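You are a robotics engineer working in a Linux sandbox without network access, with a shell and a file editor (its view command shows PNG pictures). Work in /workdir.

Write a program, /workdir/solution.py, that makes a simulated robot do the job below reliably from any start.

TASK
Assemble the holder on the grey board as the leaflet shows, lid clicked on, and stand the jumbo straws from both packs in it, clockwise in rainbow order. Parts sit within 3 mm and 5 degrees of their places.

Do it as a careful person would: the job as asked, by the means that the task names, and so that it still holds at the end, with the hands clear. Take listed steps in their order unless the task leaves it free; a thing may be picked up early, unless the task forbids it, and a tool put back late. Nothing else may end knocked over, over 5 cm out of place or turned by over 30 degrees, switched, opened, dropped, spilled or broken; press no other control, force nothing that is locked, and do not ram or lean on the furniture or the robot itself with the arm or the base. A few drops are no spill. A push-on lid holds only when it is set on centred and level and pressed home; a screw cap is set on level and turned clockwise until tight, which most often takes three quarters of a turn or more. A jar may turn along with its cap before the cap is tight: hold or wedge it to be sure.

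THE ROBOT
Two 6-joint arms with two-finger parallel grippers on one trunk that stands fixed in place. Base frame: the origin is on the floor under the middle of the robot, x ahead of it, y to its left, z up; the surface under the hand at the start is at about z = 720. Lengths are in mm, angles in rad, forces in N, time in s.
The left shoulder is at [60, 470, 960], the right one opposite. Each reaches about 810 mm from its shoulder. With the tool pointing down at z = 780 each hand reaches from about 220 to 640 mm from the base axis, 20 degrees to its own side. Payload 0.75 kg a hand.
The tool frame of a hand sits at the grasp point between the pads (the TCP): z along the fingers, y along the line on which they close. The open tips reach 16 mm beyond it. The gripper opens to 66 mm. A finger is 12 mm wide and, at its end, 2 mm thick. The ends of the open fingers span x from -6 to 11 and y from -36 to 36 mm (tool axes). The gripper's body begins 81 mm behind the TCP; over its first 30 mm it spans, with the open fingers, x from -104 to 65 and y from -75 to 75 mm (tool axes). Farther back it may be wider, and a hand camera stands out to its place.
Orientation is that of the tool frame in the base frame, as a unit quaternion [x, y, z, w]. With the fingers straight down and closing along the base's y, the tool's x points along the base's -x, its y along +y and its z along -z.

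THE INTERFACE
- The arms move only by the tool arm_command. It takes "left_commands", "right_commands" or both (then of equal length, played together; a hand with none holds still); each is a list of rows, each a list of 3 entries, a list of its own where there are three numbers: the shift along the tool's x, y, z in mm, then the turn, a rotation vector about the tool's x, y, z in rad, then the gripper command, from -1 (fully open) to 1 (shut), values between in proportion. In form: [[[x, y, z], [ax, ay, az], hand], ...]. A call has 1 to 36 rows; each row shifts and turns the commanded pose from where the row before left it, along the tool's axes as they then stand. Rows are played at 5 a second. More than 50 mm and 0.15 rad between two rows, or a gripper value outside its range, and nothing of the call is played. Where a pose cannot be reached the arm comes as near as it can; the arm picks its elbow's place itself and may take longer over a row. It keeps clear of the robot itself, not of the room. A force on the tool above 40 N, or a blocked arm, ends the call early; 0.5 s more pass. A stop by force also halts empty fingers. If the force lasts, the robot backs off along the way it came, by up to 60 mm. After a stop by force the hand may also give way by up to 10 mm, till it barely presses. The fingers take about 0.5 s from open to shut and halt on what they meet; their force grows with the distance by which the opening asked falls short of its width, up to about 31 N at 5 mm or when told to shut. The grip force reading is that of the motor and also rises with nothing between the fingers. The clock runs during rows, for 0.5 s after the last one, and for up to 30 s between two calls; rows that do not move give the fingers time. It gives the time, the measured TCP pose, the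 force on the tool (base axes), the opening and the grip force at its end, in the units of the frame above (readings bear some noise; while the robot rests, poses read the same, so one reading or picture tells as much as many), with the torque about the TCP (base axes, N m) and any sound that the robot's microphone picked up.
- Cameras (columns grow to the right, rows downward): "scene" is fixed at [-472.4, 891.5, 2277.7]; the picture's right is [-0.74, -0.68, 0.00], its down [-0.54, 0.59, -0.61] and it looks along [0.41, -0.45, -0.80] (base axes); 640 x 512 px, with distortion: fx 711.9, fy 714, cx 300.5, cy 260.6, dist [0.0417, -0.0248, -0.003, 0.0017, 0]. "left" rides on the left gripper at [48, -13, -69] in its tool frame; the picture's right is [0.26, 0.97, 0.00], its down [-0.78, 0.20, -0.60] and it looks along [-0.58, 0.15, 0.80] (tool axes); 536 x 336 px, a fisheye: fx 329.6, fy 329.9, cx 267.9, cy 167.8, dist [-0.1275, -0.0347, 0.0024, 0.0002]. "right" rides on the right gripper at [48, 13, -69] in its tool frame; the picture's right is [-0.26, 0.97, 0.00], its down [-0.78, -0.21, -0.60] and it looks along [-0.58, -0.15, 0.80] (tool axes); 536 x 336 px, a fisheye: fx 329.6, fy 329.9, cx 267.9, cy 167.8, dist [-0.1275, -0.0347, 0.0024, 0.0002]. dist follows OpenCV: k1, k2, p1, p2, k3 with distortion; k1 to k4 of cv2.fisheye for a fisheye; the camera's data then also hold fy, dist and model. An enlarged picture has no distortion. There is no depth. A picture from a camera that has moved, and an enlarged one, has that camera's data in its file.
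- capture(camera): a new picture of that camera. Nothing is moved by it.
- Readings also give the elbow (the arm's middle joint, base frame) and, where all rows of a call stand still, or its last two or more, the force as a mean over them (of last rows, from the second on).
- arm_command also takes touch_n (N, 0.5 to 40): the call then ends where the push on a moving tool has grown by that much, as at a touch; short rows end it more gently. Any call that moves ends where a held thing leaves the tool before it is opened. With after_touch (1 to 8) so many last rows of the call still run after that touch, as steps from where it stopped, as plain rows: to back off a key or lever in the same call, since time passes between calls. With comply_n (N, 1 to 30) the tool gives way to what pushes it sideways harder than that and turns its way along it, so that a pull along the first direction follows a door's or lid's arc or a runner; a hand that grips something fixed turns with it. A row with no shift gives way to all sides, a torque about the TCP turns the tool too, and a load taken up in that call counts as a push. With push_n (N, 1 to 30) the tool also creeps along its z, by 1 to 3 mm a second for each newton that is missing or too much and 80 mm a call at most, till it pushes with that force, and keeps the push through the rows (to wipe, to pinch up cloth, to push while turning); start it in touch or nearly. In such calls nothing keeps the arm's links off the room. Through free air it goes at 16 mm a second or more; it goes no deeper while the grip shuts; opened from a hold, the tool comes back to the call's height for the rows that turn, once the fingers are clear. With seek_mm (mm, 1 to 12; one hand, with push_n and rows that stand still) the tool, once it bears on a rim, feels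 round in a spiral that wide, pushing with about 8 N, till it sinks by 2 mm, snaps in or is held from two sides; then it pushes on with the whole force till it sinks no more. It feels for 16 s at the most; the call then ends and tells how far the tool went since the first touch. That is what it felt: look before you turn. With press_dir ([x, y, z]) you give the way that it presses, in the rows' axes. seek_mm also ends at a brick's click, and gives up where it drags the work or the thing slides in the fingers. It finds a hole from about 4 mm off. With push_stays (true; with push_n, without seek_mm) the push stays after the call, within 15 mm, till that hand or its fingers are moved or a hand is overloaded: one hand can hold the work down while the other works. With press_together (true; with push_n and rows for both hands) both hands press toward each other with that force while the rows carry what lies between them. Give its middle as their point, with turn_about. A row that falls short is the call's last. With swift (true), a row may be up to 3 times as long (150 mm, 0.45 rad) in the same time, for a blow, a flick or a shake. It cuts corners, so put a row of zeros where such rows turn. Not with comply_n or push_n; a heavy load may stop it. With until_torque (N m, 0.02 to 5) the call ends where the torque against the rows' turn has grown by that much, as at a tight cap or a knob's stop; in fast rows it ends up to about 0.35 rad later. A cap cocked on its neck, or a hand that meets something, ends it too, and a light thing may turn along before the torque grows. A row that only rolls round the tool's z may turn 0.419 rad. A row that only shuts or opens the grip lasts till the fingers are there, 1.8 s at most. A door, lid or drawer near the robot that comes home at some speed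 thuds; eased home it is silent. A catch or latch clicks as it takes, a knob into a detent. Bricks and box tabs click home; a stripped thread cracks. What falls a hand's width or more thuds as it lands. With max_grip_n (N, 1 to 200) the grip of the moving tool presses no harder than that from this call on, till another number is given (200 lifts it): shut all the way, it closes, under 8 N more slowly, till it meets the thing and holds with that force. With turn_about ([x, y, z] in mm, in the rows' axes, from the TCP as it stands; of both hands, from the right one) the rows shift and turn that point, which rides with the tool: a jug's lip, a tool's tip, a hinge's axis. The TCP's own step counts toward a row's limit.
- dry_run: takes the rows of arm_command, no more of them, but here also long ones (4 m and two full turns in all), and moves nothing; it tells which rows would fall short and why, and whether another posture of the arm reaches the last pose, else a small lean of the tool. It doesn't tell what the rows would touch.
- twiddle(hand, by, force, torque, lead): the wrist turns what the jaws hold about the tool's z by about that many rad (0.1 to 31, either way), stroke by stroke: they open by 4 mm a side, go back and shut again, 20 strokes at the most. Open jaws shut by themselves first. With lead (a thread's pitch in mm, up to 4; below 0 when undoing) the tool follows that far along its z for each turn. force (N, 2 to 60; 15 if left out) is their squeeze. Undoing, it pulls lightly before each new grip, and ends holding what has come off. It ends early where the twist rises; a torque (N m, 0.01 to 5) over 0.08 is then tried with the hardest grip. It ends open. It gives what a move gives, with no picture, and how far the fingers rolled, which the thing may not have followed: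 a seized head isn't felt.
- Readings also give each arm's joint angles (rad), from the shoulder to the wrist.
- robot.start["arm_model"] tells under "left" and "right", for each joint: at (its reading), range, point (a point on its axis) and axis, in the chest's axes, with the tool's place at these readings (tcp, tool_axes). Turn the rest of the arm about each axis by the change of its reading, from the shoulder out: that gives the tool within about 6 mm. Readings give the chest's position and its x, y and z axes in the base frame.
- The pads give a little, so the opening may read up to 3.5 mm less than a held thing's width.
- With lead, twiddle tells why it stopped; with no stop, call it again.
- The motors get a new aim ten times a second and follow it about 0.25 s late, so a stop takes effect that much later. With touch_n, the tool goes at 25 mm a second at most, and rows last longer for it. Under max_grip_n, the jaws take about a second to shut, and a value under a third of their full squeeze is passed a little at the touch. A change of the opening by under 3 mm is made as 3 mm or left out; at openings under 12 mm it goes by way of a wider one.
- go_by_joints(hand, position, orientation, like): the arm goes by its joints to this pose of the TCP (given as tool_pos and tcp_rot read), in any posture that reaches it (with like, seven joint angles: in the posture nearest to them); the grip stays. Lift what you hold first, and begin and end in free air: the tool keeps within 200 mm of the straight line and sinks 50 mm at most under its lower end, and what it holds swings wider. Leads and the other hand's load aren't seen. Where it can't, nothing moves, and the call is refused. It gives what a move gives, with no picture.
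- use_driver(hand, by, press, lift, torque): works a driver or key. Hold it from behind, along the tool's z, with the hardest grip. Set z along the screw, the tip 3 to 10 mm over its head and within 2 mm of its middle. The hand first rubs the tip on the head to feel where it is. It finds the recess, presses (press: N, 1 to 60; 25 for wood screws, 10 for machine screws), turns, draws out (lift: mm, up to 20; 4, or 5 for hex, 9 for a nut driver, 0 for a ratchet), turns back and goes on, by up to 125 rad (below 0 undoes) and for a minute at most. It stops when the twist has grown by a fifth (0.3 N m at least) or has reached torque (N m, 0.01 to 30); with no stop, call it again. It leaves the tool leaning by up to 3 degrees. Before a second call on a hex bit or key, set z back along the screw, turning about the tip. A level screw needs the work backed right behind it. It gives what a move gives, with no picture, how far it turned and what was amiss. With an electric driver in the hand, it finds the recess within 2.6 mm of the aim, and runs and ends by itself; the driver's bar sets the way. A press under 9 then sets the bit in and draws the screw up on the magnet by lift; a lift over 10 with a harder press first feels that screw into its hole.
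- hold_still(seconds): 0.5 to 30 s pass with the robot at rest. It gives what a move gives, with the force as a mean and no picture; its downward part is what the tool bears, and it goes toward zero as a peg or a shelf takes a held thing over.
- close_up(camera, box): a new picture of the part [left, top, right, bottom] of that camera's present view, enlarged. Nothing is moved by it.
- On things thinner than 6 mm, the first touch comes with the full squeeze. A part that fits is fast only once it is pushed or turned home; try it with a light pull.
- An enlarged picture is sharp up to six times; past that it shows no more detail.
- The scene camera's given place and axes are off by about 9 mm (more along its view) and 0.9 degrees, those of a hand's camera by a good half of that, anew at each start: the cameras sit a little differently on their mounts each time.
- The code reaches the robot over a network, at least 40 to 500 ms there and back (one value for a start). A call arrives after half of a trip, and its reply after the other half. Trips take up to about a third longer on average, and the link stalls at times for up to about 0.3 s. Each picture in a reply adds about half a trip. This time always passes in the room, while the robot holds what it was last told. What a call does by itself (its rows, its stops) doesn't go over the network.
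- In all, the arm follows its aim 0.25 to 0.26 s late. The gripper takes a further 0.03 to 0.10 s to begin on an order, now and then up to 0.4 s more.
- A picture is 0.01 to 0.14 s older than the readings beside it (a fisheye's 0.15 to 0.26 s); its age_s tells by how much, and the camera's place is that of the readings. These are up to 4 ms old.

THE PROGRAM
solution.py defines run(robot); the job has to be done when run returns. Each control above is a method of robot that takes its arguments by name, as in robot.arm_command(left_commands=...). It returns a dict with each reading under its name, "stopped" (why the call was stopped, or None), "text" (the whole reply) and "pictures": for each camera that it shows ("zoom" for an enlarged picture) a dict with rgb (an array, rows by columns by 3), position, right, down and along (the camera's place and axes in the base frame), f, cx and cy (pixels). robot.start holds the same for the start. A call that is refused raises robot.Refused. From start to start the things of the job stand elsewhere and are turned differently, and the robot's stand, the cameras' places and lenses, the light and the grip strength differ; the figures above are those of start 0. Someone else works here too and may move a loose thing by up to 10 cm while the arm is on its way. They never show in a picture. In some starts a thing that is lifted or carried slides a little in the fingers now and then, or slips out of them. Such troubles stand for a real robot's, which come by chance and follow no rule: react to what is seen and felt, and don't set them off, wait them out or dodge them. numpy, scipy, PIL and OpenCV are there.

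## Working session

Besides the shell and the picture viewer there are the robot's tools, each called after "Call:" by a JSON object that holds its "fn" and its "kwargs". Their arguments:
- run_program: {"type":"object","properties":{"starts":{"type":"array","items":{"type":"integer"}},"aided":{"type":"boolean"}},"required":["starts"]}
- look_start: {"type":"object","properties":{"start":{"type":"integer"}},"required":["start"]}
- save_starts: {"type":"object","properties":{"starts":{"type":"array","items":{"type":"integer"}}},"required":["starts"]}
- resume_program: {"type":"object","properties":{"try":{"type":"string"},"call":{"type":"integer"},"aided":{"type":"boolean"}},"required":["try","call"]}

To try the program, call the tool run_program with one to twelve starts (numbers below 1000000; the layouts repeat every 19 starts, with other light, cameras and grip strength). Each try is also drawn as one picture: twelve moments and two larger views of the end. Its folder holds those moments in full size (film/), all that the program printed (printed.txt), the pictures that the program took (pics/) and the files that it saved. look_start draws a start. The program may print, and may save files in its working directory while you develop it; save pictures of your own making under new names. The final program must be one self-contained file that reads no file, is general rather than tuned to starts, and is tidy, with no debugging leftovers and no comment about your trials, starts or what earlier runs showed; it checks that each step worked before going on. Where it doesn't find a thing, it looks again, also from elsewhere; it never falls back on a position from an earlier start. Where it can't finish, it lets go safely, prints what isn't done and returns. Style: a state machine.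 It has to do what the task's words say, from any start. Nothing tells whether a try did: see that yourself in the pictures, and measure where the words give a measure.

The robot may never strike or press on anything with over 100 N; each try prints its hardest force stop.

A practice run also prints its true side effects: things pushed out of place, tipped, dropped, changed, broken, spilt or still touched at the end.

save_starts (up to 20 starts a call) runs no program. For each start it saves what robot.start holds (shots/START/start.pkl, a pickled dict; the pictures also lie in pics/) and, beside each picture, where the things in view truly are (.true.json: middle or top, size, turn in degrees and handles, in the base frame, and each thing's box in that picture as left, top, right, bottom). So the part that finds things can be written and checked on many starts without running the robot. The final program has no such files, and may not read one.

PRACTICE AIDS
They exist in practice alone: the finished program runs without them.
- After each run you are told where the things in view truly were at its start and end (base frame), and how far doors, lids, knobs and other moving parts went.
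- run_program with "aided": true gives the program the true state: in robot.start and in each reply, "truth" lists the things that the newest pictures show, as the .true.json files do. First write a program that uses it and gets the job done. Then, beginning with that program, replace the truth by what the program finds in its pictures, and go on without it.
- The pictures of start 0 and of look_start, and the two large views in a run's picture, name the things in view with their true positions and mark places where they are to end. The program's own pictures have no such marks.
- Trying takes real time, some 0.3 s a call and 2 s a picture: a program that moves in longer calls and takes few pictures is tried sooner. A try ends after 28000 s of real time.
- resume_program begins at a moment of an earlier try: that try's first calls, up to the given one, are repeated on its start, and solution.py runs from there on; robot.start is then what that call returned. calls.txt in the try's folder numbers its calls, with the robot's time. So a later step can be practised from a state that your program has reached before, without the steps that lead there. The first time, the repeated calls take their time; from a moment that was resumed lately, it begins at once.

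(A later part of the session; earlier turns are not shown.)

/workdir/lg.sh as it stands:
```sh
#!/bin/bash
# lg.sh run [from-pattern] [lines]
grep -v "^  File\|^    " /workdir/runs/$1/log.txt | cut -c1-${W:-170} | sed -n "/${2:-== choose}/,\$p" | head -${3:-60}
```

Call:
{"fn": "run_program", "kwargs": {"starts": [32,28,30,35,23,27,36,20,25,29,31,19]}}

```text
start 32: the program ran to its end; ended at 1128 s after 547 calls; force stops 0; side effects: none; picture: runs/026_start32/film.png
truly, at the start (base frame, mm): straw holder middle [509.0, 66.0, 778.0], turned -92.0 degrees; drain insert middle [505.0, -69.0, 770.0], turned -92.0 degrees; jumbo straw middle [448.0, 427.0, 737.0], turned 82.0 degrees; jumbo straw middle [476.0, 423.0, 737.0], turned 82.0 degrees; jumbo straw middle [503.0, 419.0, 737.0], turned 82.0 degrees; jumbo straw middle [531.0, 415.0, 737.0], turned 82.0 degrees; jumbo straw middle [559.0, 412.0, 737.0], turned 82.0 degrees; jumbo straw middle [587.0, 408.0, 737.0], turned 82.0 degrees; jumbo straw middle [503.0, -277.0, 737.0], turned -107.0 degrees; jumbo straw middle [530.0, -285.0, 737.0], turned -107.0 degrees; jumbo straw middle [557.0, -293.0, 737.0], turned -107.0 degrees; jumbo straw middle [583.0, -301.0, 737.0], turned -107.0 degrees; jumbo straw middle [610.0, -309.0, 737.0], turned -107.0 degrees; jumbo straw middle [637.0, -317.0, 737.0], turned -107.0 degrees; holder lid middle [513.0, 203.0, 746.0], turned -92.0 degrees; parts board middle [509.0, 66.0, 723.0], turned -92.0 degrees
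truly, at the end (base frame, mm): straw holder middle [507.0, 32.0, 778.0], turned -91.0 degrees; drain insert middle [507.0, 33.0, 775.0], turned -121.0 degrees; jumbo straw middle [399.0, 220.0, 743.0], turned -90.0 degrees; jumbo straw middle [429.0, 219.0, 745.0], turned -82.0 degrees; jumbo straw middle [488.0, 288.0, 759.0], turned -175.0 degrees; jumbo straw middle [480.0, 217.0, 744.0], turned -4.0 degrees; jumbo straw middle [510.0, 216.0, 743.0], turned -90.0 degrees; jumbo straw middle [538.0, 216.0, 744.0], turned -90.0 degrees; jumbo straw middle [503.0, -277.0, 737.0], turned -107.0 degrees; jumbo straw middle [530.0, -285.0, 737.0], turned -107.0 degrees; jumbo straw middle [557.0, -293.0, 737.0], turned -107.0 degrees; jumbo straw middle [583.0, -301.0, 737.0], turned -107.0 degrees; jumbo straw middle [610.0, -309.0, 737.0], turned -107.0 degrees; jumbo straw middle [637.0, -317.0, 737.0], turned -107.0 degrees; holder lid middle [507.0, 32.0, 844.0], turned -90.0 degrees; straw pack middle [468.0, 235.0, 741.0], turned -92.0 degrees
Setback: the lid is no longer where it was
Setback: the red straw of the left pack is not seen clearly in the fingers
Setback: the red straw of the left pack is not seen clearly in the fingers
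Setback: a pose is out of the left arm's reach
Setback: a pose is out of the left arm's reach
Setback: a pose is out of the left arm's reach
Setback: a pose is out of the left arm's reach
Setback: a pose is out of the left arm's reach
Setback: a pose is out of the left arm's reach
Not done: red straw of the left pack, red straw of the right pack, orange straw of the left pack, orange straw of the right pack, yellow straw of the left pack, yellow straw of the right pack, green straw of the left pack, green straw of the right pack, blue straw of the left pack, blue straw of the right pack, purple straw of the left pack, purple straw of the right pack
calls 547 pictures 121 time 1297

start 28: the program ran to its end; ended at 1799 s after 852 calls; force stops 0; side effects: none; picture: runs/026_start28/film.png
truly, at the start (base frame, mm): straw holder middle [322.0, 0.0, 778.0], turned -92.0 degrees; drain insert middle [317.0, -135.0, 770.0], turned -92.0 degrees; jumbo straw middle [280.0, 360.0, 737.0], turned 100.0 degrees; jumbo straw middle [308.0, 365.0, 737.0], turned 100.0 degrees; jumbo straw middle [336.0, 370.0, 737.0], turned 100.0 degrees; jumbo straw middle [363.0, 375.0, 737.0], turned 100.0 degrees; jumbo straw middle [391.0, 380.0, 737.0], turned 100.0 degrees; jumbo straw middle [418.0, 385.0, 737.0], turned 100.0 degrees; jumbo straw middle [283.0, -400.0, 737.0], turned -70.0 degrees; jumbo straw middle [309.0, -390.0, 737.0], turned -70.0 degrees; jumbo straw middle [336.0, -380.0, 737.0], turned -70.0 degrees; jumbo straw middle [362.0, -370.0, 737.0], turned -70.0 degrees; jumbo straw middle [388.0, -360.0, 737.0], turned -70.0 degrees; jumbo straw middle [414.0, -351.0, 737.0], turned -70.0 degrees; holder lid middle [327.0, 136.0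, 746.0], turned -92.0 degrees; straw holder leaflet middle [525.0, 0.0, 853.0], turned -90.0 degrees
truly, at the end (base frame, mm): straw holder middle [322.0, -1.0, 778.0], turned -92.0 degrees; drain insert middle [323.0, -2.0, 775.0], turned -92.0 degrees; jumbo straw middle [302.0, -31.0, 844.0], turned -91.0 degrees; jumbo straw middle [341.0, 30.0, 844.0], turned -99.0 degrees; jumbo straw middle [358.0, -2.0, 844.0], turned -99.0 degrees; jumbo straw middle [285.0, 1.0, 844.0], turned -99.0 degrees; jumbo straw middle [340.0, -33.0, 844.0], turned -99.0 degrees; jumbo straw middle [305.0, 31.0, 844.0], turned -126.0 degrees; jumbo straw middle [291.0, 19.0, 844.0], turned 85.0 degrees; jumbo straw middle [352.0, -21.0, 844.0], turned 79.0 degrees; jumbo straw middle [322.0, 35.0, 844.0], turned 112.0 degrees; jumbo straw middle [290.0, -18.0, 844.0], turned 100.0 degrees; jumbo straw middle [354.0, 15.0, 844.0], turned 101.0 degrees; jumbo straw middle [321.0, -37.0, 844.0], turned 100.0 degrees; holder lid middle [322.0, -1.0, 844.0], turned -92.0 degrees; straw pack middle [322.0, 391.0, 735.0], turned -90.0 degrees
Done.
calls 852 pictures 149 time 1762

start 30: the program ran to its end; ended at 1534 s after 935 calls; force stops 0; side effects: none; picture: runs/026_start30/film.png
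truly, at the start (base frame, mm): straw holder middle [298.0, -16.0, 778.0], turned -92.0 degrees; drain insert middle [292.0, -151.0, 770.0], turned -92.0 degrees; jumbo straw middle [278.0, 306.0, 737.0], turned 109.0 degrees; jumbo straw middle [304.0, 315.0, 737.0], turned 109.0 degrees; jumbo straw middle [331.0, 324.0, 737.0], turned 109.0 degrees; jumbo straw middle [357.0, 333.0, 737.0], turned 109.0 degrees; jumbo straw middle [384.0, 342.0, 737.0], turned 109.0 degrees; jumbo straw middle [410.0, 351.0, 737.0], turned 109.0 degrees; jumbo straw middle [285.0, -355.0, 737.0], turned -91.0 degrees; jumbo straw middle [313.0, -356.0, 737.0], turned -91.0 degrees; jumbo straw middle [341.0, -356.0, 737.0], turned -91.0 degrees; jumbo straw middle [369.0, -357.0, 737.0], turned -91.0 degrees; jumbo straw middle [397.0, -358.0, 737.0], turned -91.0 degrees; jumbo straw middle [425.0, -358.0, 737.0], turned -91.0 degrees; holder lid middle [303.0, 120.0, 746.0], turned -92.0 degrees; straw holder leaflet middle [525.0, 0.0, 853.0], turned -90.0 degrees
truly, at the end (base frame, mm): straw holder middle [299.0, 7.0, 778.0], turned -94.0 degrees; drain insert middle [299.0, 6.0, 775.0], turned -94.0 degrees; jumbo straw middle [280.0, -23.0, 844.0], turned -88.0 degrees; jumbo straw middle [319.0, 37.0, 844.0], turned -100.0 degrees; jumbo straw middle [336.0, 5.0, 844.0], turned -102.0 degrees; jumbo straw middle [263.0, 10.0, 844.0], turned -112.0 degrees; jumbo straw middle [315.0, -26.0, 844.0], turned -112.0 degrees; jumbo straw middle [282.0, 39.0, 844.0], turned -120.0 degrees; jumbo straw middle [268.0, 27.0, 844.0], turned 89.0 degrees; jumbo straw middle [328.0, -13.0, 844.0], turned 88.0 degrees; jumbo straw middle [302.0, 44.0, 844.0], turned 110.0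 degrees; jumbo straw middle [267.0, -9.0, 844.0], turned 99.0 degrees; jumbo straw middle [332.0, 24.0, 844.0], turned 100.0 degrees; jumbo straw middle [297.0, -29.0, 844.0], turned 98.0 degrees; holder lid middle [299.0, 7.0, 844.0], turned -94.0 degrees; straw pack middle [335.0, -393.0, 735.0], turned -83.0 degrees
Setback: the yellow straw of the left pack does not go into its hole
Setback: the lid is no longer where it was
Setback: the green straw of the right pack does not go into its hole
Done.
calls 935 pictures 159 time 1619

start 35: the program ran to its end; ended at 1538 s after 933 calls; force stops 0; side effects: none; picture: runs/026_start35/film.png
truly, at the start (base frame, mm): straw holder middle [300.0, -66.0, 778.0], turned -89.0 degrees; drain insert middle [302.0, -201.0, 770.0], turned -89.0 degrees; jumbo straw middle [286.0, 291.0, 737.0], turned 105.0 degrees; jumbo straw middle [313.0, 298.0, 737.0], turned 105.0 degrees; jumbo straw middle [340.0, 306.0, 737.0], turned 105.0 degrees; jumbo straw middle [367.0, 313.0, 737.0], turned 105.0 degrees; jumbo straw middle [394.0, 320.0, 737.0], turned 105.0 degrees; jumbo straw middle [421.0, 328.0, 737.0], turned 105.0 degrees; jumbo straw middle [262.0, -395.0, 737.0], turned -97.0 degrees; jumbo straw middle [290.0, -398.0, 737.0], turned -97.0 degrees; jumbo straw middle [318.0, -402.0, 737.0], turned -97.0 degrees; jumbo straw middle [345.0, -405.0, 737.0], turned -97.0 degrees; jumbo straw middle [373.0, -408.0, 737.0], turned -97.0 degrees; jumbo straw middle [401.0, -412.0, 737.0], turned -97.0 degrees; holder lid middle [297.0, 71.0, 746.0], turned -89.0 degrees; straw holder leaflet middle [525.0, -50.0, 853.0], turned -90.0 degrees
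truly, at the end (base frame, mm): straw holder middle [304.0, -31.0, 778.0], turned -91.0 degrees; drain insert middle [304.0, -30.0, 775.0], turned -91.0 degrees; jumbo straw middle [285.0, -61.0, 844.0], turned -110.0 degrees; jumbo straw middle [322.0, 0.0, 844.0], turned -100.0 degrees; jumbo straw middle [340.0, -32.0, 844.0], turned -102.0 degrees; jumbo straw middle [269.0, -30.0, 844.0], turned -111.0 degrees; jumbo straw middle [321.0, -63.0, 844.0], turned -111.0 degrees; jumbo straw middle [286.0, 1.0, 844.0], turned -99.0 degrees; jumbo straw middle [273.0, -13.0, 844.0], turned 94.0 degrees; jumbo straw middle [335.0, -49.0, 844.0], turned 78.0 degrees; jumbo straw middle [304.0, 5.0, 844.0], turned 110.0 degrees; jumbo straw middle [272.0, -49.0, 844.0], turned 99.0 degrees; jumbo straw middle [336.0, -13.0, 844.0], turned 92.0 degrees; jumbo straw middle [303.0, -67.0, 844.0], turned 98.0 degrees; holder lid middle [304.0, -31.0, 844.0], turned -91.0 degrees; straw pack middle [316.0, 337.0, 735.0], turned -90.0 degrees
Setback: the orange straw of the right pack does not go into its hole
Setback: the lid is no longer where it was
Setback: the green straw of the right pack does not go into its hole
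Setback: the blue straw of the right pack does not go into its hole
Done.
calls 933 pictures 164 time 1652

start 23: the program ran to its end; ended at 1160 s after 554 calls; force stops 0; side effects: none; picture: runs/026_start23/film.png
truly, at the start (base frame, mm): straw holder middle [500.0, -51.0, 778.0], turned -89.0 degrees; drain insert middle [503.0, -186.0, 770.0], turned -89.0 degrees; jumbo straw middle [478.0, 287.0, 737.0], turned 89.0 degrees; jumbo straw middle [506.0, 287.0, 737.0], turned 89.0 degrees; jumbo straw middle [534.0, 286.0, 737.0], turned 89.0 degrees; jumbo straw middle [562.0, 286.0, 737.0], turned 89.0 degrees; jumbo straw middle [590.0, 285.0, 737.0], turned 89.0 degrees; jumbo straw middle [618.0, 285.0, 737.0], turned 89.0 degrees; jumbo straw middle [480.0, -410.0, 737.0], turned -88.0 degrees; jumbo straw middle [508.0, -409.0, 737.0], turned -88.0 degrees; jumbo straw middle [536.0, -409.0, 737.0], turned -88.0 degrees; jumbo straw middle [564.0, -408.0, 737.0], turned -88.0 degrees; jumbo straw middle [592.0, -407.0, 737.0], turned -88.0 degrees; jumbo straw middle [620.0, -406.0, 737.0], turned -88.0 degrees; holder lid middle [497.0, 86.0, 746.0], turned -89.0 degrees; parts board middle [500.0, -51.0, 723.0], turned -89.0 degrees
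truly, at the end (base frame, mm): straw holder middle [499.0, -51.0, 778.0], turned -89.0 degrees; jumbo straw middle [515.0, 271.0, 737.0], turned -75.0 degrees; jumbo straw middle [537.0, 254.0, 737.0], turned -30.0 degrees; jumbo straw middle [536.0, -51.0, 844.0], turned -94.0 degrees; jumbo straw middle [586.0, 225.0, 737.0], turned 30.0 degrees; jumbo straw middle [496.0, 217.0, 747.0], turned -24.0 degrees; jumbo straw middle [634.0, 196.0, 737.0], turned 28.0 degrees; jumbo straw middle [480.0, -410.0, 737.0], turned -44.0 degrees; jumbo straw middle [530.0, -69.0, 844.0], turned 80.0 degrees; jumbo straw middle [536.0, -409.0, 737.0], turned -44.0 degrees; jumbo straw middle [564.0, -408.0, 737.0], turned -44.0 degrees; jumbo straw middle [592.0, -407.0, 737.0], turned -44.0 degrees; jumbo straw middle [620.0, -406.0, 737.0], turned -44.0 degrees; holder lid middle [499.0, -51.0, 844.0], turned -89.0 degrees; straw pack middle [551.0, -428.0, 735.0], turned -88.0 degrees
Setback: the orange straw of the left pack is not seen clearly in the fingers
Setback: the orange straw of the left pack is not seen clearly in the fingers
Setback: the orange straw of the left pack is not seen clearly in the fingers
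Setback: the orange straw of the left pack is not seen clearly in the fingers
Setback: the orange straw of the left pack is not seen clearly in the fingers
Setback: the orange straw of the left pack is not seen clearly in the fingers
Setback: the orange straw of the left pack is not seen clearly in the fingers
Setback: the orange straw of the left pack is not seen clearly in the fingers
Setback: the orange straw of the left pack is not seen clearly in the fingers
Not done: orange straw of the left pack, orange straw of the right pack, yellow straw of the left pack, yellow straw of the right pack, green straw of the left pack, green straw of the right pack, blue straw of the left pack, blue straw of the right pack, purple straw of the left pack, purple straw of the right pack
calls 554 pictures 113 time 1227

start 27: the program ran to its end; ended at 1562 s after 850 calls; force stops 0; side effects: none; picture: runs/026_start27/film.png
truly, at the start (base frame, mm): straw holder middle [381.0, 96.0, 778.0], turned -89.0 degrees; drain insert middle [382.0, -39.0, 770.0], turned -89.0 degrees; jumbo straw middle [317.0, 477.0, 737.0], turned 84.0 degrees; jumbo straw middle [344.0, 474.0, 737.0], turned 84.0 degrees; jumbo straw middle [372.0, 471.0, 737.0], turned 84.0 degrees; jumbo straw middle [400.0, 468.0, 737.0], turned 84.0 degrees; jumbo straw middle [428.0, 465.0, 737.0], turned 84.0 degrees; jumbo straw middle [456.0, 462.0, 737.0], turned 84.0 degrees; jumbo straw middle [396.0, -272.0, 737.0], turned -88.0 degrees; jumbo straw middle [424.0, -271.0, 737.0], turned -88.0 degrees; jumbo straw middle [452.0, -270.0, 737.0], turned -88.0 degrees; jumbo straw middle [480.0, -269.0, 737.0], turned -88.0 degrees; jumbo straw middle [508.0, -268.0,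 737.0], turned -88.0 degrees; jumbo straw middle [536.0, -267.0, 737.0], turned -88.0 degrees; holder lid middle [380.0, 233.0, 746.0], turned -89.0 degrees; straw holder leaflet middle [575.0, 100.0, 853.0], turned -90.0 degrees
truly, at the end (base frame, mm): straw holder middle [380.0, 84.0, 778.0], turned -90.0 degrees; drain insert middle [380.0, 85.0, 775.0], turned -90.0 degrees; jumbo straw middle [361.0, 54.0, 844.0], turned -10.0 degrees; jumbo straw middle [397.0, 115.0, 844.0], turned -90.0 degrees; jumbo straw middle [415.0, 84.0, 844.0], turned -90.0 degrees; jumbo straw middle [343.0, 85.0, 844.0], turned -90.0 degrees; jumbo straw middle [397.0, 53.0, 844.0], turned -10.0 degrees; jumbo straw middle [361.0, 115.0, 844.0], turned -104.0 degrees; jumbo straw middle [348.0, 102.0, 844.0], turned 110.0 degrees; jumbo straw middle [410.0, 67.0, 844.0], turned 100.0 degrees; jumbo straw middle [381.0, 120.0, 844.0], turned 21.0 degrees; jumbo straw middle [348.0, 67.0, 844.0], turned 100.0 degrees; jumbo straw middle [411.0, 102.0, 844.0], turned 100.0 degrees; jumbo straw middle [380.0, 49.0, 844.0], turned 20.0 degrees; holder lid middle [380.0, 84.0, 844.0], turned -90.0 degrees; straw pack middle [388.0, 489.0, 735.0], turned -96.0 degrees
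Done.
calls 850 pictures 150 time 1590

start 36: the program ran to its end; ended at 1512 s after 888 calls; force stops 0; side effects: none; picture: runs/026_start36/film.png
truly, at the start (base frame, mm): straw holder middle [464.0, 13.0, 778.0], turned -88.0 degrees; drain insert middle [469.0, -122.0, 770.0], turned -88.0 degrees; jumbo straw middle [435.0, 363.0, 737.0], turned 101.0 degrees; jumbo straw middle [463.0, 368.0, 737.0], turned 101.0 degrees; jumbo straw middle [490.0, 374.0, 737.0], turned 101.0 degrees; jumbo straw middle [518.0, 379.0, 737.0], turned 101.0 degrees; jumbo straw middle [545.0, 385.0, 737.0], turned 101.0 degrees; jumbo straw middle [573.0, 390.0, 737.0], turned 101.0 degrees; jumbo straw middle [446.0, -350.0, 737.0], turned -96.0 degrees; jumbo straw middle [474.0, -353.0, 737.0], turned -96.0 degrees; jumbo straw middle [501.0, -356.0, 737.0], turned -96.0 degrees; jumbo straw middle [529.0, -359.0, 737.0], turned -96.0 degrees; jumbo straw middle [557.0, -362.0, 737.0], turned -96.0 degrees; jumbo straw middle [585.0, -365.0, 737.0], turned -96.0 degrees; holder lid middle [459.0, 150.0, 746.0], turned -88.0 degrees; parts board middle [464.0, 13.0, 723.0], turned -88.0 degrees
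truly, at the end (base frame, mm): straw holder middle [465.0, 12.0, 778.0], turned -88.0 degrees; drain insert middle [465.0, 11.0, 775.0], turned -89.0 degrees; jumbo straw middle [448.0, -20.0, 844.0], turned -11.0 degrees; jumbo straw middle [482.0, 44.0, 844.0], turned -91.0 degrees; jumbo straw middle [502.0, 12.0, 844.0], turned -88.0 degrees; jumbo straw middle [428.0, 10.0, 844.0], turned -101.0 degrees; jumbo straw middle [483.0, -19.0, 844.0], turned 0.0 degrees; jumbo straw middle [446.0, 43.0, 844.0], turned -91.0 degrees; jumbo straw middle [433.0, 29.0, 844.0], turned 10.0 degrees; jumbo straw middle [496.0, -6.0, 844.0], turned 89.0 degrees; jumbo straw middle [463.0, 47.0, 844.0], turned 10.0 degrees; jumbo straw middle [435.0, -8.0, 844.0], turned 10.0 degrees; jumbo straw middle [495.0, 30.0, 844.0], turned 91.0 degrees; jumbo straw middle [465.0, -24.0, 844.0], turned 10.0 degrees; holder lid middle [465.0, 12.0, 844.0], turned -88.0 degrees; straw pack middle [469.0, 417.0, 735.0], turned -94.0 degrees
Done.
calls 888 pictures 153 time 1539

start 20: the program ran to its end; ended at 1576 s after 930 calls; force stops 0; side effects: none; picture: runs/026_start20/film.png
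truly, at the start (base frame, mm): straw holder middle [465.0, 61.0, 778.0], turned -93.0 degrees; drain insert middle [458.0, -73.0, 770.0], turned -93.0 degrees; jumbo straw middle [426.0, 412.0, 737.0], turned 80.0 degrees; jumbo straw middle [454.0, 407.0, 737.0], turned 80.0 degrees; jumbo straw middle [481.0, 403.0, 737.0], turned 80.0 degrees; jumbo straw middle [509.0, 398.0, 737.0], turned 80.0 degrees; jumbo straw middle [537.0, 393.0, 737.0], turned 80.0 degrees; jumbo straw middle [564.0, 388.0, 737.0], turned 80.0 degrees; jumbo straw middle [491.0, -272.0, 737.0], turned -100.0 degrees; jumbo straw middle [519.0, -277.0, 737.0], turned -100.0 degrees; jumbo straw middle [547.0, -282.0, 737.0], turned -100.0 degrees; jumbo straw middle [574.0, -287.0, 737.0], turned -100.0 degrees; jumbo straw middle [602.0, -292.0, 737.0], turned -100.0 degrees; jumbo straw middle [629.0, -297.0, 737.0], turned -100.0 degrees; holder lid middle [473.0, 198.0, 746.0], turned -93.0 degrees; parts board middle [465.0, 61.0, 723.0], turned -93.0 degrees
truly, at the end (base frame, mm): straw holder middle [466.0, 66.0, 778.0], turned -93.0 degrees; drain insert middle [466.0, 66.0, 775.0], turned -92.0 degrees; jumbo straw middle [445.0, 36.0, 844.0], turned -11.0 degrees; jumbo straw middle [485.0, 98.0, 844.0], turned -80.0 degrees; jumbo straw middle [502.0, 65.0, 844.0], turned -81.0 degrees; jumbo straw middle [430.0, 67.0, 844.0], turned -90.0 degrees; jumbo straw middle [482.0, 35.0, 844.0], turned -10.0 degrees; jumbo straw middle [449.0, 99.0, 844.0], turned -90.0 degrees; jumbo straw middle [436.0, 86.0, 844.0], turned 100.0 degrees; jumbo straw middle [496.0, 47.0, 844.0], turned 91.0 degrees; jumbo straw middle [469.0, 102.0, 844.0], turned 81.0 degrees; jumbo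 straw middle [433.0, 49.0, 844.0], turned 11.0 degrees; jumbo straw middle [497.0, 82.0, 844.0], turned 29.0 degrees; jumbo straw middle [463.0, 30.0, 844.0], turned 20.0 degrees; holder lid middle [466.0, 66.0, 844.0], turned -93.0 degrees; straw pack middle [498.0, 419.0, 735.0], turned -100.0 degrees
Setback: the blue straw of the right pack does not go into its hole
Setback: the purple straw of the right pack or the holder has shifted
Done.
calls 930 pictures 160 time 1630

start 25: the program ran to its end; ended at 1839 s after 1013 calls; force stops 0; side effects: none; picture: runs/026_start25/film.png
truly, at the start (base frame, mm): straw holder middle [315.0, 12.0, 778.0], turned -93.0 degrees; drain insert middle [308.0, -122.0, 770.0], turned -93.0 degrees; jumbo straw middle [266.0, 341.0, 737.0], turned 102.0 degrees; jumbo straw middle [293.0, 347.0, 737.0], turned 102.0 degrees; jumbo straw middle [321.0, 353.0, 737.0], turned 102.0 degrees; jumbo straw middle [348.0, 358.0, 737.0], turned 102.0 degrees; jumbo straw middle [375.0, 364.0, 737.0], turned 102.0 degrees; jumbo straw middle [403.0, 370.0, 737.0], turned 102.0 degrees; jumbo straw middle [321.0, -313.0, 737.0], turned -108.0 degrees; jumbo straw middle [348.0, -321.0, 737.0], turned -108.0 degrees; jumbo straw middle [374.0, -330.0, 737.0], turned -108.0 degrees; jumbo straw middle [401.0, -338.0, 737.0], turned -108.0 degrees; jumbo straw middle [428.0, -347.0, 737.0], turned -108.0 degrees; jumbo straw middle [454.0, -355.0, 737.0], turned -108.0 degrees; holder lid middle [321.0, 149.0, 746.0], turned -93.0 degrees; straw holder leaflet middle [525.0, 0.0, 853.0], turned -90.0 degrees
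truly, at the end (base frame, mm): straw holder middle [318.0, -20.0, 778.0], turned -99.0 degrees; drain insert middle [318.0, -19.0, 775.0], turned -100.0 degrees; jumbo straw middle [294.0, -48.0, 844.0], turned -99.0 degrees; jumbo straw middle [341.0, 9.0, 844.0], turned -101.0 degrees; jumbo straw middle [354.0, -26.0, 844.0], turned -116.0 degrees; jumbo straw middle [283.0, -15.0, 844.0], turned -115.0 degrees; jumbo straw middle [331.0, -53.0, 844.0], turned -115.0 degrees; jumbo straw middle [306.0, 15.0, 844.0], turned -115.0 degrees; jumbo straw middle [290.0, 3.0, 844.0], turned 82.0 degrees; jumbo straw middle [346.0, -44.0, 844.0], turned 17.0 degrees; jumbo straw middle [323.0, 16.0, 844.0], turned 110.0 degrees; jumbo straw middle [284.0, -33.0, 844.0], turned 96.0 degrees; jumbo straw middle [352.0, -9.0, 844.0], turned 83.0 degrees; jumbo straw middle [311.0, -56.0, 844.0], turned 107.0 degrees; holder lid middle [318.0, -20.0, 844.0], turned -100.0 degrees; straw pack middle [354.0, -387.0, 735.0], turned -85.0 degrees
Setback: the lid is no longer where it was
Setback: the lid is no longer where it was
Setback: the green straw of the left pack does not go into its hole
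Setback: the green straw of the left pack does not go into its hole
Setback: the lid is no longer where it was
Done.
calls 1013 pictures 176 time 1906

start 29: the program ran to its end; ended at 1585 s after 892 calls; force stops 0; side effects: none; picture: runs/026_start29/film.png
truly, at the start (base frame, mm): straw holder middle [297.0, 86.0, 778.0], turned -89.0 degrees; drain insert middle [300.0, -49.0, 770.0], turned -89.0 degrees; jumbo straw middle [284.0, 426.0, 737.0], turned 99.0 degrees; jumbo straw middle [312.0, 430.0, 737.0], turned 99.0 degrees; jumbo straw middle [339.0, 435.0, 737.0], turned 99.0 degrees; jumbo straw middle [367.0, 439.0, 737.0], turned 99.0 degrees; jumbo straw middle [394.0, 444.0, 737.0], turned 99.0 degrees; jumbo straw middle [422.0, 448.0, 737.0], turned 99.0 degrees; jumbo straw middle [310.0, -232.0, 737.0], turned -95.0 degrees; jumbo straw middle [338.0, -235.0, 737.0], turned -95.0 degrees; jumbo straw middle [366.0, -238.0, 737.0], turned -95.0 degrees; jumbo straw middle [394.0, -240.0, 737.0], turned -95.0 degrees; jumbo straw middle [422.0, -243.0, 737.0], turned -95.0 degrees; jumbo straw middle [449.0, -246.0, 737.0], turned -95.0 degrees; holder lid middle [295.0, 223.0, 746.0], turned -89.0 degrees; straw holder leaflet middle [525.0, 100.0, 853.0], turned -90.0 degrees
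truly, at the end (base frame, mm): straw holder middle [296.0, 124.0, 778.0], turned -89.0 degrees; drain insert middle [297.0, 123.0, 775.0], turned -87.0 degrees; jumbo straw middle [278.0, 93.0, 844.0], turned -89.0 degrees; jumbo straw middle [314.0, 156.0, 844.0], turned -79.0 degrees; jumbo straw middle [332.0, 124.0, 844.0], turned -100.0 degrees; jumbo straw middle [259.0, 123.0, 844.0], turned -99.0 degrees; jumbo straw middle [315.0, 92.0, 844.0], turned -99.0 degrees; jumbo straw middle [278.0, 154.0, 844.0], turned -110.0 degrees; jumbo straw middle [264.0, 141.0, 844.0], turned 107.0 degrees; jumbo straw middle [327.0, 107.0, 844.0], turned 109.0 degrees; jumbo straw middle [295.0, 160.0, 844.0], turned 111.0 degrees; jumbo straw middle [264.0, 105.0, 844.0], turned 109.0 degrees; jumbo straw middle [326.0, 142.0, 844.0], turned 109.0 degrees; jumbo straw middle [296.0, 87.0, 844.0], turned 118.0 degrees; holder lid middle [296.0, 124.0, 844.0], turned -89.0 degrees; straw pack middle [329.0, 467.0, 735.0], turned -93.0 degrees
Setback: the lid is no longer where it was
Done.
calls 892 pictures 157 time 1649

start 31: the program ran to its end; ended at 2016 s after 982 calls; force stops 0; side effects: none; picture: runs/026_start31/film.png
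truly, at the start (base frame, mm): straw holder middle [407.0, -59.0, 778.0], turned -93.0 degrees; drain insert middle [400.0, -194.0, 770.0], turned -93.0 degrees; jumbo straw middle [371.0, 271.0, 737.0], turned 100.0 degrees; jumbo straw middle [399.0, 276.0, 737.0], turned 100.0 degrees; jumbo straw middle [426.0, 281.0, 737.0], turned 100.0 degrees; jumbo straw middle [454.0, 286.0, 737.0], turned 100.0 degrees; jumbo straw middle [481.0, 290.0, 737.0], turned 100.0 degrees; jumbo straw middle [509.0, 295.0, 737.0], turned 100.0 degrees; jumbo straw middle [476.0, -390.0, 737.0], turned -87.0 degrees; jumbo straw middle [504.0, -388.0, 737.0], turned -87.0 degrees; jumbo straw middle [532.0, -386.0, 737.0], turned -87.0 degrees; jumbo straw middle [560.0, -385.0, 737.0], turned -87.0 degrees; jumbo straw middle [588.0, -383.0, 737.0], turned -87.0 degrees; jumbo straw middle [616.0, -382.0, 737.0], turned -87.0 degrees; holder lid middle [415.0, 78.0, 746.0], turned -93.0 degrees; parts board middle [407.0, -59.0, 723.0], turned -93.0 degrees
truly, at the end (base frame, mm): straw holder middle [406.0, -78.0, 778.0], turned -93.0 degrees; drain insert middle [406.0, -79.0, 775.0], turned -93.0 degrees; jumbo straw middle [388.0, -108.0, 844.0], turned -21.0 degrees; jumbo straw middle [426.0, -49.0, 844.0], turned -100.0 degrees; jumbo straw middle [442.0, -81.0, 844.0], turned -91.0 degrees; jumbo straw middle [370.0, -76.0, 844.0], turned -100.0 degrees; jumbo straw middle [422.0, -110.0, 844.0], turned -100.0 degrees; jumbo straw middle [391.0, -46.0, 844.0], turned -99.0 degrees; jumbo straw middle [377.0, -59.0, 844.0], turned 10.0 degrees; jumbo straw middle [436.0, -97.0, 844.0], turned 102.0 degrees; jumbo straw middle [409.0, -43.0, 844.0], turned 10.0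 degrees; jumbo straw middle [374.0, -94.0, 844.0], turned 10.0 degrees; jumbo straw middle [439.0, -62.0, 844.0], turned 26.0 degrees; jumbo straw middle [404.0, -114.0, 844.0], turned 11.0 degrees; holder lid middle [406.0, -78.0, 844.0], turned -93.0 degrees; straw pack middle [412.0, 335.0, 735.0], turned -98.0 degrees
Setback: the yellow straw of the left pack does not go into its hole
Setback: the lid is no longer where it was
Setback: the green straw of the left pack does not go into its hole
Done.
calls 982 pictures 163 time 1993

start 19: the program ran to its end; ended at 1564 s after 912 calls; force stops 0; side effects: none; picture: runs/026_start19/film.png
truly, at the start (base frame, mm): straw holder middle [331.0, 56.0, 778.0], turned -88.0 degrees; drain insert middle [336.0, -79.0, 770.0], turned -88.0 degrees; jumbo straw middle [268.0, 410.0, 737.0], turned 100.0 degrees; jumbo straw middle [295.0, 415.0, 737.0], turned 100.0 degrees; jumbo straw middle [323.0, 420.0, 737.0], turned 100.0 degrees; jumbo straw middle [350.0, 425.0, 737.0], turned 100.0 degrees; jumbo straw middle [378.0, 429.0, 737.0], turned 100.0 degrees; jumbo straw middle [406.0, 434.0, 737.0], turned 100.0 degrees; jumbo straw middle [291.0, -286.0, 737.0], turned -117.0 degrees; jumbo straw middle [316.0, -298.0, 737.0], turned -117.0 degrees; jumbo straw middle [341.0, -311.0, 737.0], turned -117.0 degrees; jumbo straw middle [366.0, -324.0, 737.0], turned -117.0 degrees; jumbo straw middle [391.0, -336.0, 737.0], turned -117.0 degrees; jumbo straw middle [416.0, -349.0, 737.0], turned -117.0 degrees; holder lid middle [325.0, 193.0, 746.0], turned -88.0 degrees; straw holder leaflet middle [525.0, 50.0, 853.0], turned -90.0 degrees
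truly, at the end (base frame, mm): straw holder middle [330.0, 56.0, 778.0], turned -88.0 degrees; drain insert middle [331.0, 56.0, 775.0], turned -88.0 degrees; jumbo straw middle [313.0, 25.0, 844.0], turned -100.0 degrees; jumbo straw middle [346.0, 88.0, 844.0], turned -90.0 degrees; jumbo straw middle [366.0, 58.0, 844.0], turned -10.0 degrees; jumbo straw middle [294.0, 56.0, 844.0], turned -100.0 degrees; jumbo straw middle [349.0, 25.0, 844.0], turned -100.0 degrees; jumbo straw middle [310.0, 87.0, 844.0], turned -115.0 degrees; jumbo straw middle [299.0, 72.0, 844.0], turned 107.0 degrees; jumbo straw middle [362.0, 41.0, 844.0], turned 100.0 degrees; jumbo straw middle [328.0, 93.0, 844.0], turned 112.0 degrees; jumbo straw middle [300.0, 38.0, 844.0], turned 111.0 degrees; jumbo straw middle [362.0, 75.0, 844.0], turned 111.0 degrees; jumbo straw middle [331.0, 20.0, 844.0], turned 121.0 degrees; holder lid middle [330.0, 56.0, 844.0], turned -88.0 degrees; straw pack middle [312.0, -343.0, 735.0], turned -94.0 degrees
Setback: the orange straw of the left pack does not go into its hole
Setback: the purple straw of the right pack does not go into its hole
Done.
calls 912 pictures 156 time 1660
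```

```bash
cd /workdir; W=190 ./lg.sh 026_start32 "== check_lid" 70
```

```text
[197] == check_lid lid t=400
[200]   v45 left lid: ok share 0.96 n 282 at [510.5  67.2 846.4] off [ 0.1  0.1  0.   1.2 -0.7 -0.1]
[203]   v46 left lid: ok share 0.90 n 239 at [510.5  67.4 846.4] off [ 0.1 -0.1  0.  -0.1 -0.  -0.1]
[203]   fit/fuse v[45, 46] share 0.93 n 521 off [-0. -0.  0. -0. -0. -0.] doubt 0.03
[203]   lid [-0.4 -1.  15.4] 0.07457300935948115 True
[203] == choose lid t=409
[203] == grip_straw red straw of the left pack t=409
[207]   v47 left left pack: ok share 0.96 n 449 at [504.1 315.8 736.2] off [-0.1 -0.3 -0.  -0.2 -0.5 -0.8]
[207]   fit/lying_straw v[47] share 0.94 n 73 off [ 0.1 -0.  -0.  -0.   0.2 -1.6]
[210]   fit/lying_straw v[48] share 0.96 n 76 off [-0.  -0.  -0.  -0.  -0.  -0.4]
[213]   settle True in 1: [ 2.8  0.6 -0.1] -> [-0.5  1.   0.7]
[215]   settle True in 1: [-2.1 -0.6 -1.5] -> [ 1.  -1.3  1.3]
[219]   settle False in 3: [ 1.4  0.4 -0.4] -> [ 1.1 -0.6  1.1]
[219]   settle True in 0: [ 1.1 -0.6  1.1] -> [ 1.1 -0.6  1.1]
[220] == draw_straw red straw of the left pack t=430
[221]   settle True in 0: [ 1.6 -0.7  1.4] -> [ 1.6 -0.7  1.4]
[222]   settle True in 0: [ 0.7  1.1 -1.6] -> [ 0.7  1.1 -1.6]
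[223]   settle True in 0: [-1.1 -0.3 -0.4] -> [-1.1 -0.3 -0.4]
[226]   settle True in 2: [-1.1 -4.7  0.7] -> [-0.2 -0.3  0.7]
[228]   settle True in 1: [ 4.1  6.4 -1. ] -> [ 0.8 -0.  -0.7]
[230]   came 0.0 [-97.    0.4   0. ]
[231] == carry red straw of the left pack t=458
[233] == align red straw of the left pack t=469
[236]   v50 right track lid: BAD share 0.15 n 39 at [508.6  69.2 849.4] off [-0.1  0.   1.6 -1.9 -2.   2.9] 0.0s
[239]   v51 right track lid: BAD share 0.17 n 44 at [509.7  69.9 847.9] off [ 0.  -0.1  1.5 -2.6 -0.9  1.4] 0.0s
[242]   v52 right lid: no sweep hit
[242]   v52 right track lid: BAD share 0.15 n 39 at [509.   70.4 846.8] off [ 0.   0.   1.5 -3.1 -1.6  0.3] 0.0s
[245]   v53 right lid: ok share 0.94 n 261 at [508.8  34.5 847.1] off [-0.1  0.1  1.6 32.8 -0.9  0.6]
[248]   v54 right lid: ok share 0.98 n 291 at [509.6  34.3 846.3] off [-0.4  0.1  0.   0.3  0.9 -0.2]
[248]   SETBACK the lid is no longer where it was
[248] == recover red straw of the left pack t=503
[249] == choose red straw of the left pack t=504
[249] == carry red straw of the left pack t=504
[251]   TEXT left hand out of reach, approached as far as the arm can: row 8 (row 8: the arm would meet the other arm; short by 10.0 mm and 0.035 rad)
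[251] == align red straw of the left pack t=515
[255]   v55 right track lid: ok share 0.99 n 299 at [509.4  34.5 846.7] off [ 0.   0.  -0.  -0.2 -0.2  0.2] 0.0s
[255]   v55 right track red straw of t: BAD share 0.49 n 46 at [ 592.8  115.4 1151.2] off [  0.5 -14.7   0.1  -6.9  -0.9  -9.4] 0.1s
[258]   v56 right track lid: ok share 0.95 n 290 at [509.2  34.3 846.8] off [-0.1  0.  -0.1  0.2 -0.2  0.3] 0.0s
[258]   v56 right track red straw of t: ok share 0.65 n 80 at [ 579.5  113.1 1132.8] off [  0.  -21.5   0.    7.9   4.4   5.2] 0.1s
[261]   v57 right track lid: ok share 0.99 n 287 at [509.8  34.2 847.1] off [0.2 0.1 0.  0.1 0.6 0.6] 0.0s
[261]   v57 right track red straw of t: BAD share 0.43 n 49 at [ 591.5  111.4 1146. ] off [ -0.2 -15.3  -0.   -4.5  -2.8  -6.5] 0.1s
[264]   v58 right track lid: ok share 0.95 n 260 at [509.4  34.7 846.5] off [-0.1 -0.  -0.  -0.4  0.2  0. ] 0.0s
[264]   v58 right track red straw of t: BAD share 0.54 n 67 at [ 582.1  108.  1128.9] off [  3.2 -20.1   0.4   6.6   0.1   8.4] 0.1s
[267]   v59 right track lid: ok share 0.89 n 220 at [509.2  35.  845.9] off [-0.   0.  -0.1 -0.7 -0.  -0.6] 0.0s
[267]   v59 right track red straw of t: ok share 0.66 n 83 at [ 580.7  112.6 1130.5] off [ -1.6 -21.6  -0.2   6.8   4.4   5.3] 0.1s
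[267]   fit/fuse v[56, 59] share 1.00 n 248 off [ 0.2 -1.  -0.   4.7  2.9  1.9] doubt 1.55
[267]   SETBACK the red straw of the left pack is not seen clearly in the fingers
[267] == recover red straw of the left pack t=552
[268] == choose red straw of the left pack t=553
[268] == carry red straw of the left pack t=553
[269] == align red straw of the left pack t=555
[272]   v60 right track lid: ok share 0.98 n 292 at [509.5  34.5 846.4] off [ 0.1 -0.  -0.1 -0.2  0.2 -0.1] 0.0s
[272]   v60 right track red straw of t: BAD share 0.50 n 45 at [ 554.    55.5 1118.9] off [ -1.5 -20.1  -0.2   9.3   8.4  -5.3] 0.1s
[276]   v61 right track lid: ok share 0.85 n 196 at [510.5  34.  846.8] off [ 0.1  0.  -0.1  0.5  1.1  0.3] 0.0s
[276]   v61 right track red straw of t: ok share 0.98 n 118 at [ 563.8   50.7 1114.5] off [  1.8 -18.9   0.2   1.    4.1   0.8] 0.1s
[280]   v62 right track lid: ok share 0.94 n 245 at [509.5  34.4 847.3] off [ 0.   0.1  0.1 -0.4 -1.1  0.8] 0.0s
[280]   v62 right track red straw of t: BAD share 0.56 n 69 at [ 556.1   53.  1108.9] off [  0.8 -20.8   0.1   9.2   7.7   4.7] 0.1s
[284]   v63 right track lid: ok share 0.86 n 128 at [510.1  34.4 847. ] off [ 0.  -0.1 -0.2 -0.4 -0.5  0.5] 0.0s
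[284]   v63 right track red straw of t: ok share 0.99 n 95 at [ 565.3   51.3 1116.4] off [  2.2 -17.2   0.3  -0.6   5.1  -2.1] 0.1s
[284]   fit/fuse v[61, 63] share 0.99 n 230 off [-1.3 -2.8 -0.  -1.3 -2.   6.9] doubt 10.69
[288]   v64 right track lid: ok share 0.87 n 206 at [509.3  35.1 846.4] off [ 0.1  0.1 -0.1 -1.1 -1.2 -0.1] 0.0s
[288]   v64 right track red straw of t: BAD share 0.52 n 64 at [ 561.6   49.4 1108. ] off [ -0.1 -20.1  -0.    4.2   4.3   5.5] 0.1s
[288]   SETBACK the red straw of the left pack is not seen clearly in the fingers
[288] == recover red straw of the left pack t=606
[289] == choose red straw of the left pack t=607
[289] == carry red straw of the left pack t=607
[290] == align red straw of the left pack t=608
[293]   v65 right track lid: ok share 0.96 n 283 at [509.4  34.5 846.5] off [ 0.   0.   0.2 -0.5 -1.1 -0. ] 0.0s
[293]   v65 right track red straw of t: BAD share 0.38 n 47 at [ 558.4   45.8 1099.6] off [  2.  -18.4   0.3   6.3   3.6  -0. ] 0.1s
[296]   v66 right track lid: ok share 0.90 n 227 at [509.   34.7 846.8] off [ 0.1  0.1 -0.1 -0.3 -0.4  0.3] 0.0s
```

View /workdir/runs/026_start32/film.png

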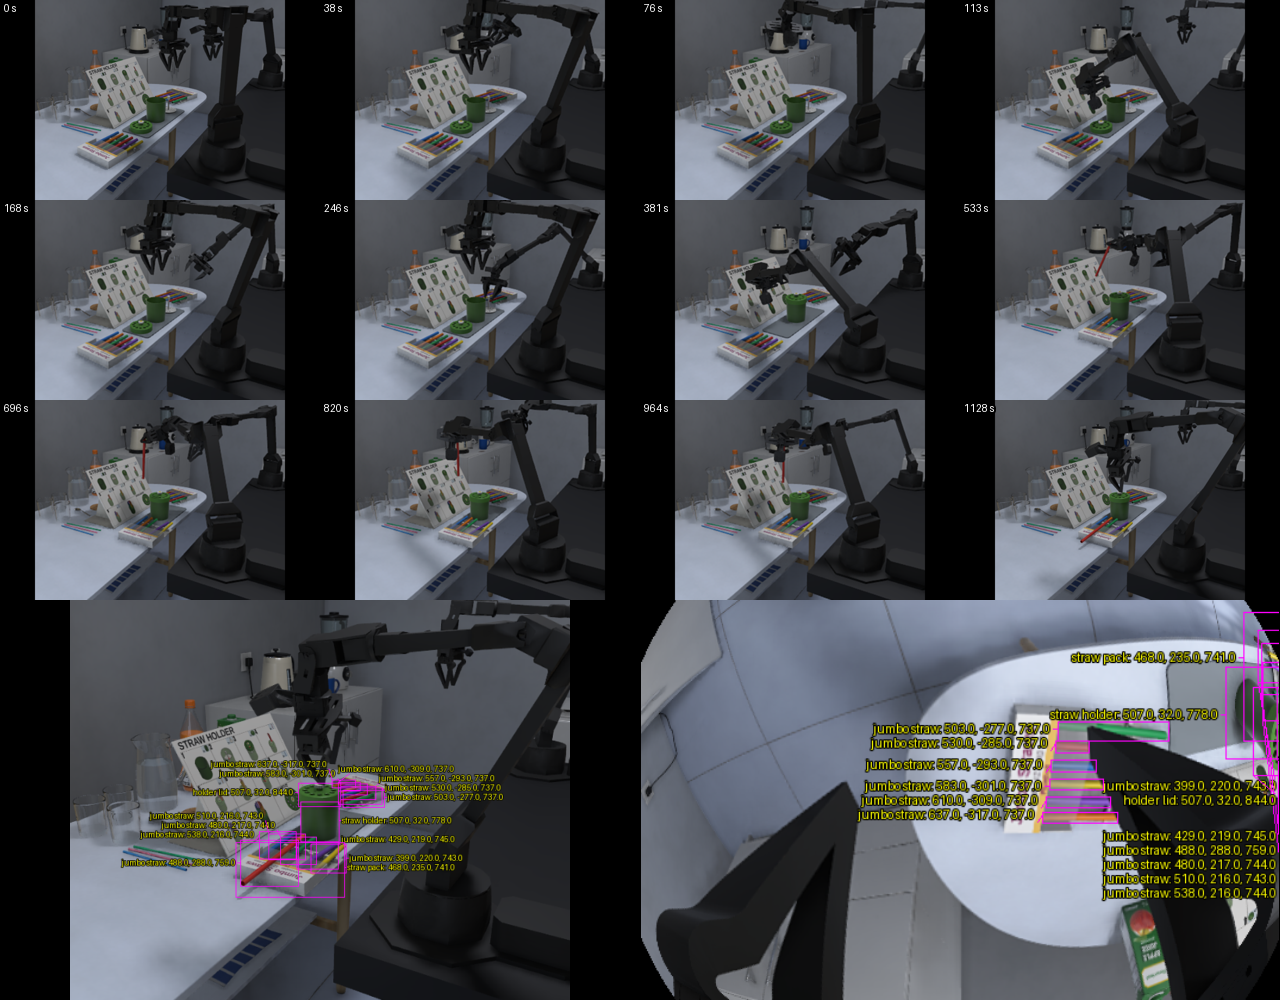

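```bash
cd /workdir && cat exp/mvs.py | head -30; python exp/mvs.py 026_start32 217 233 | cut -c1-200 | head -40; ls runs/026_start32 | head -20; ls runs/026_start32/pics | sed -n 95,112p
```

```text
import pickle,sys,numpy as np
np.set_printoptions(precision=1,suppress=True,linewidth=200)
M=pickle.load(open(f'/workdir/runs/{sys.argv[1]}/moves.pkl','rb'))
for m in M:
    if int(sys.argv[2])<=m['call']<=int(sys.argv[3]): print(m['call'],m['side'][0],m['rows'],m['T'][:3,3],'F',np.array(m['F']),'lag',(m['aim']-m['q'])*1000,'op',round(m['open'],1))
217 l 1 [493.1 331.1 744.3] F [-4.9  2.9  2.4] lag [  1.   -2.  -11.8   6.5  -2.6  -4.4] op 22.4
218 l 1 [493.2 331.1 744.3] F [0.4 0.1 0.2] lag [ -0.8 -11.2   4.1   7.8  -8.7  -7. ] op 22.4
219 l 1 [490.8 331.7 742.6] F [ 5.1 -1.8 -1.8] lag [ -1.3 -21.8   1.7   6.1  -8.9  -3.5] op 22.4
220 l 1 [489.3 332.2 741.4] F [ 3.6 -1.  -0.3] lag [ -0.5 -21.6  -4.7   3.8  -4.8  -4.3] op 8.6
221 l 1 [490.5 332.5 743. ] F [-2.   0.6 -0.7] lag [  1.9 -24.  -16.1  -2.7  -0.3   7.2] op 8.6
222 l 5 [488.  304.9 746. ] F [-5.7  3.5  1.3] lag [  2.6   0.2 -19.8  -4.9   1.9   2. ] op 8.6
223 l 5 [486.3 280.4 744.8] F [-6.3  2.6  1.2] lag [ -1.8  -0.4 -16.3   1.5   3.8  -2.7] op 8.6
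224 l 5 [482.9 258.8 743.7] F [-5.7  4.3  3.3] lag [-10.   -1.5 -19.2  -2.8   4.9  -1.8] op 8.6
225 l 1 [483.6 257.6 743.3] F [-5.6  6.4  3.1] lag [-17.4  -4.6 -15.2  -3.9   0.9  -2.1] op 8.6
226 l 1 [482.  254.5 743.7] F [ 1.1  2.6 -0.7] lag [-17.8 -15.2 -14.7  -4.2   2.2  -2.5] op 8.6
227 l 5 [474.3 221.9 745.4] F [-3.1  3.8  1.6] lag [ -0.6  -5.  -12.5   1.1  -2.1  -2.3] op 8.6
228 l 1 [477.6 228.3 745.1] F [ 4.  -2.9 -0.6] lag [  3.5 -15.4  -4.1   3.2  -9.2   1.3] op 8.6
231 l 5 [477.4 229.8 793.4] F [ 1.4 -0.6 -4.1] lag [  1.6 -30.5 -21.1   0.1   8.4  -0.7] op 8.3
232 l 15 [ 408.4   35.3 1103. ] F [ 1.9 -1.3 -1.8] lag [ -0.8 -37.7  -0.1 -19.2 -10.5  12.5] op 8.1
233 l 10 [ 556.8   72.7 1077.1] F [-1.8  1.6  1.3] lag [ -0.8   2.5 -22.6  -8.8  -2.3  -5.9] op 8.1
calls.txt
film
film.png
log.txt
moves.pkl
o001.jpg
o002.jpg
o003.jpg
o004.jpg
o005.jpg
o006.jpg
o007.jpg
o008.jpg
o009.jpg
o010.jpg
o011.jpg
o012.jpg
o013.jpg
o014.jpg
o015.jpg
237_zoom.json
237_zoom.png
241_zoom.json
241_zoom.png
245_zoom.json
245_zoom.png
248_zoom.json
248_zoom.png
269_zoom.json
269_zoom.png
276_zoom.json
276_zoom.png
279_zoom.json
279_zoom.png
282_zoom.json
282_zoom.png
286_zoom.json
286_zoom.png
```

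```bash
cd /workdir && grep -n "came\|== " runs/026_start23/log.txt | sed -n '/== check_lid/,$p' | head -40
```

```text
101:[192] == check_lid lid t=406
106:[198] == choose lid t=416
107:[198] == grip_straw red straw of the left pack t=416
114:[212] == draw_straw red straw of the left pack t=435
120:[220]   came 0.0 [0. 0. 0.]
121:[221] == carry red straw of the left pack t=449
122:[223] == align red straw of the left pack t=456
129:[229] == straighten red straw of the left pack t=471
131:[230] == stand_straw red straw of the left pack t=472
142:[251] == check_straw red straw of the left pack t=499
146:[253] == choose red straw of the left pack t=501
147:[253] == grip_straw red straw of the right pack t=501
155:[268] == draw_straw red straw of the right pack t=521
161:[275]   came 0.021 [-2.6 -3.   0. ]
162:[276] == carry red straw of the right pack t=533
163:[278] == align red straw of the right pack t=538
173:[287] == straighten red straw of the right pack t=561
175:[288] == stand_straw red straw of the right pack t=562
186:[302] == check_straw red straw of the right pack t=583
190:[304] == choose red straw of the right pack t=584
191:[304] == grip_straw orange straw of the left pack t=584
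194:[308] == slide_pack orange straw of the left pack t=596
203:[328] == grip_straw orange straw of the left pack t=630
210:[342] == draw_straw orange straw of the left pack t=644
216:[349]   came 0.023 [-83.9   3.4   0. ]
217:[350] == carry orange straw of the left pack t=659
218:[352] == align orange straw of the left pack t=669
230:[371] == recover orange straw of the left pack t=725
231:[372] == choose orange straw of the left pack t=726
232:[372] == carry orange straw of the left pack t=726
233:[373] == align orange straw of the left pack t=727
245:[394] == recover orange straw of the left pack t=782
246:[395] == choose orange straw of the left pack t=783
247:[395] == carry orange straw of the left pack t=783
248:[396] == align orange straw of the left pack t=784
260:[417] == recover orange straw of the left pack t=844
261:[419] == choose orange straw of the left pack t=846
262:[419] == carry orange straw of the left pack t=846
263:[420] == align orange straw of the left pack t=848
275:[439] == recover orange straw of the left pack t=906
```

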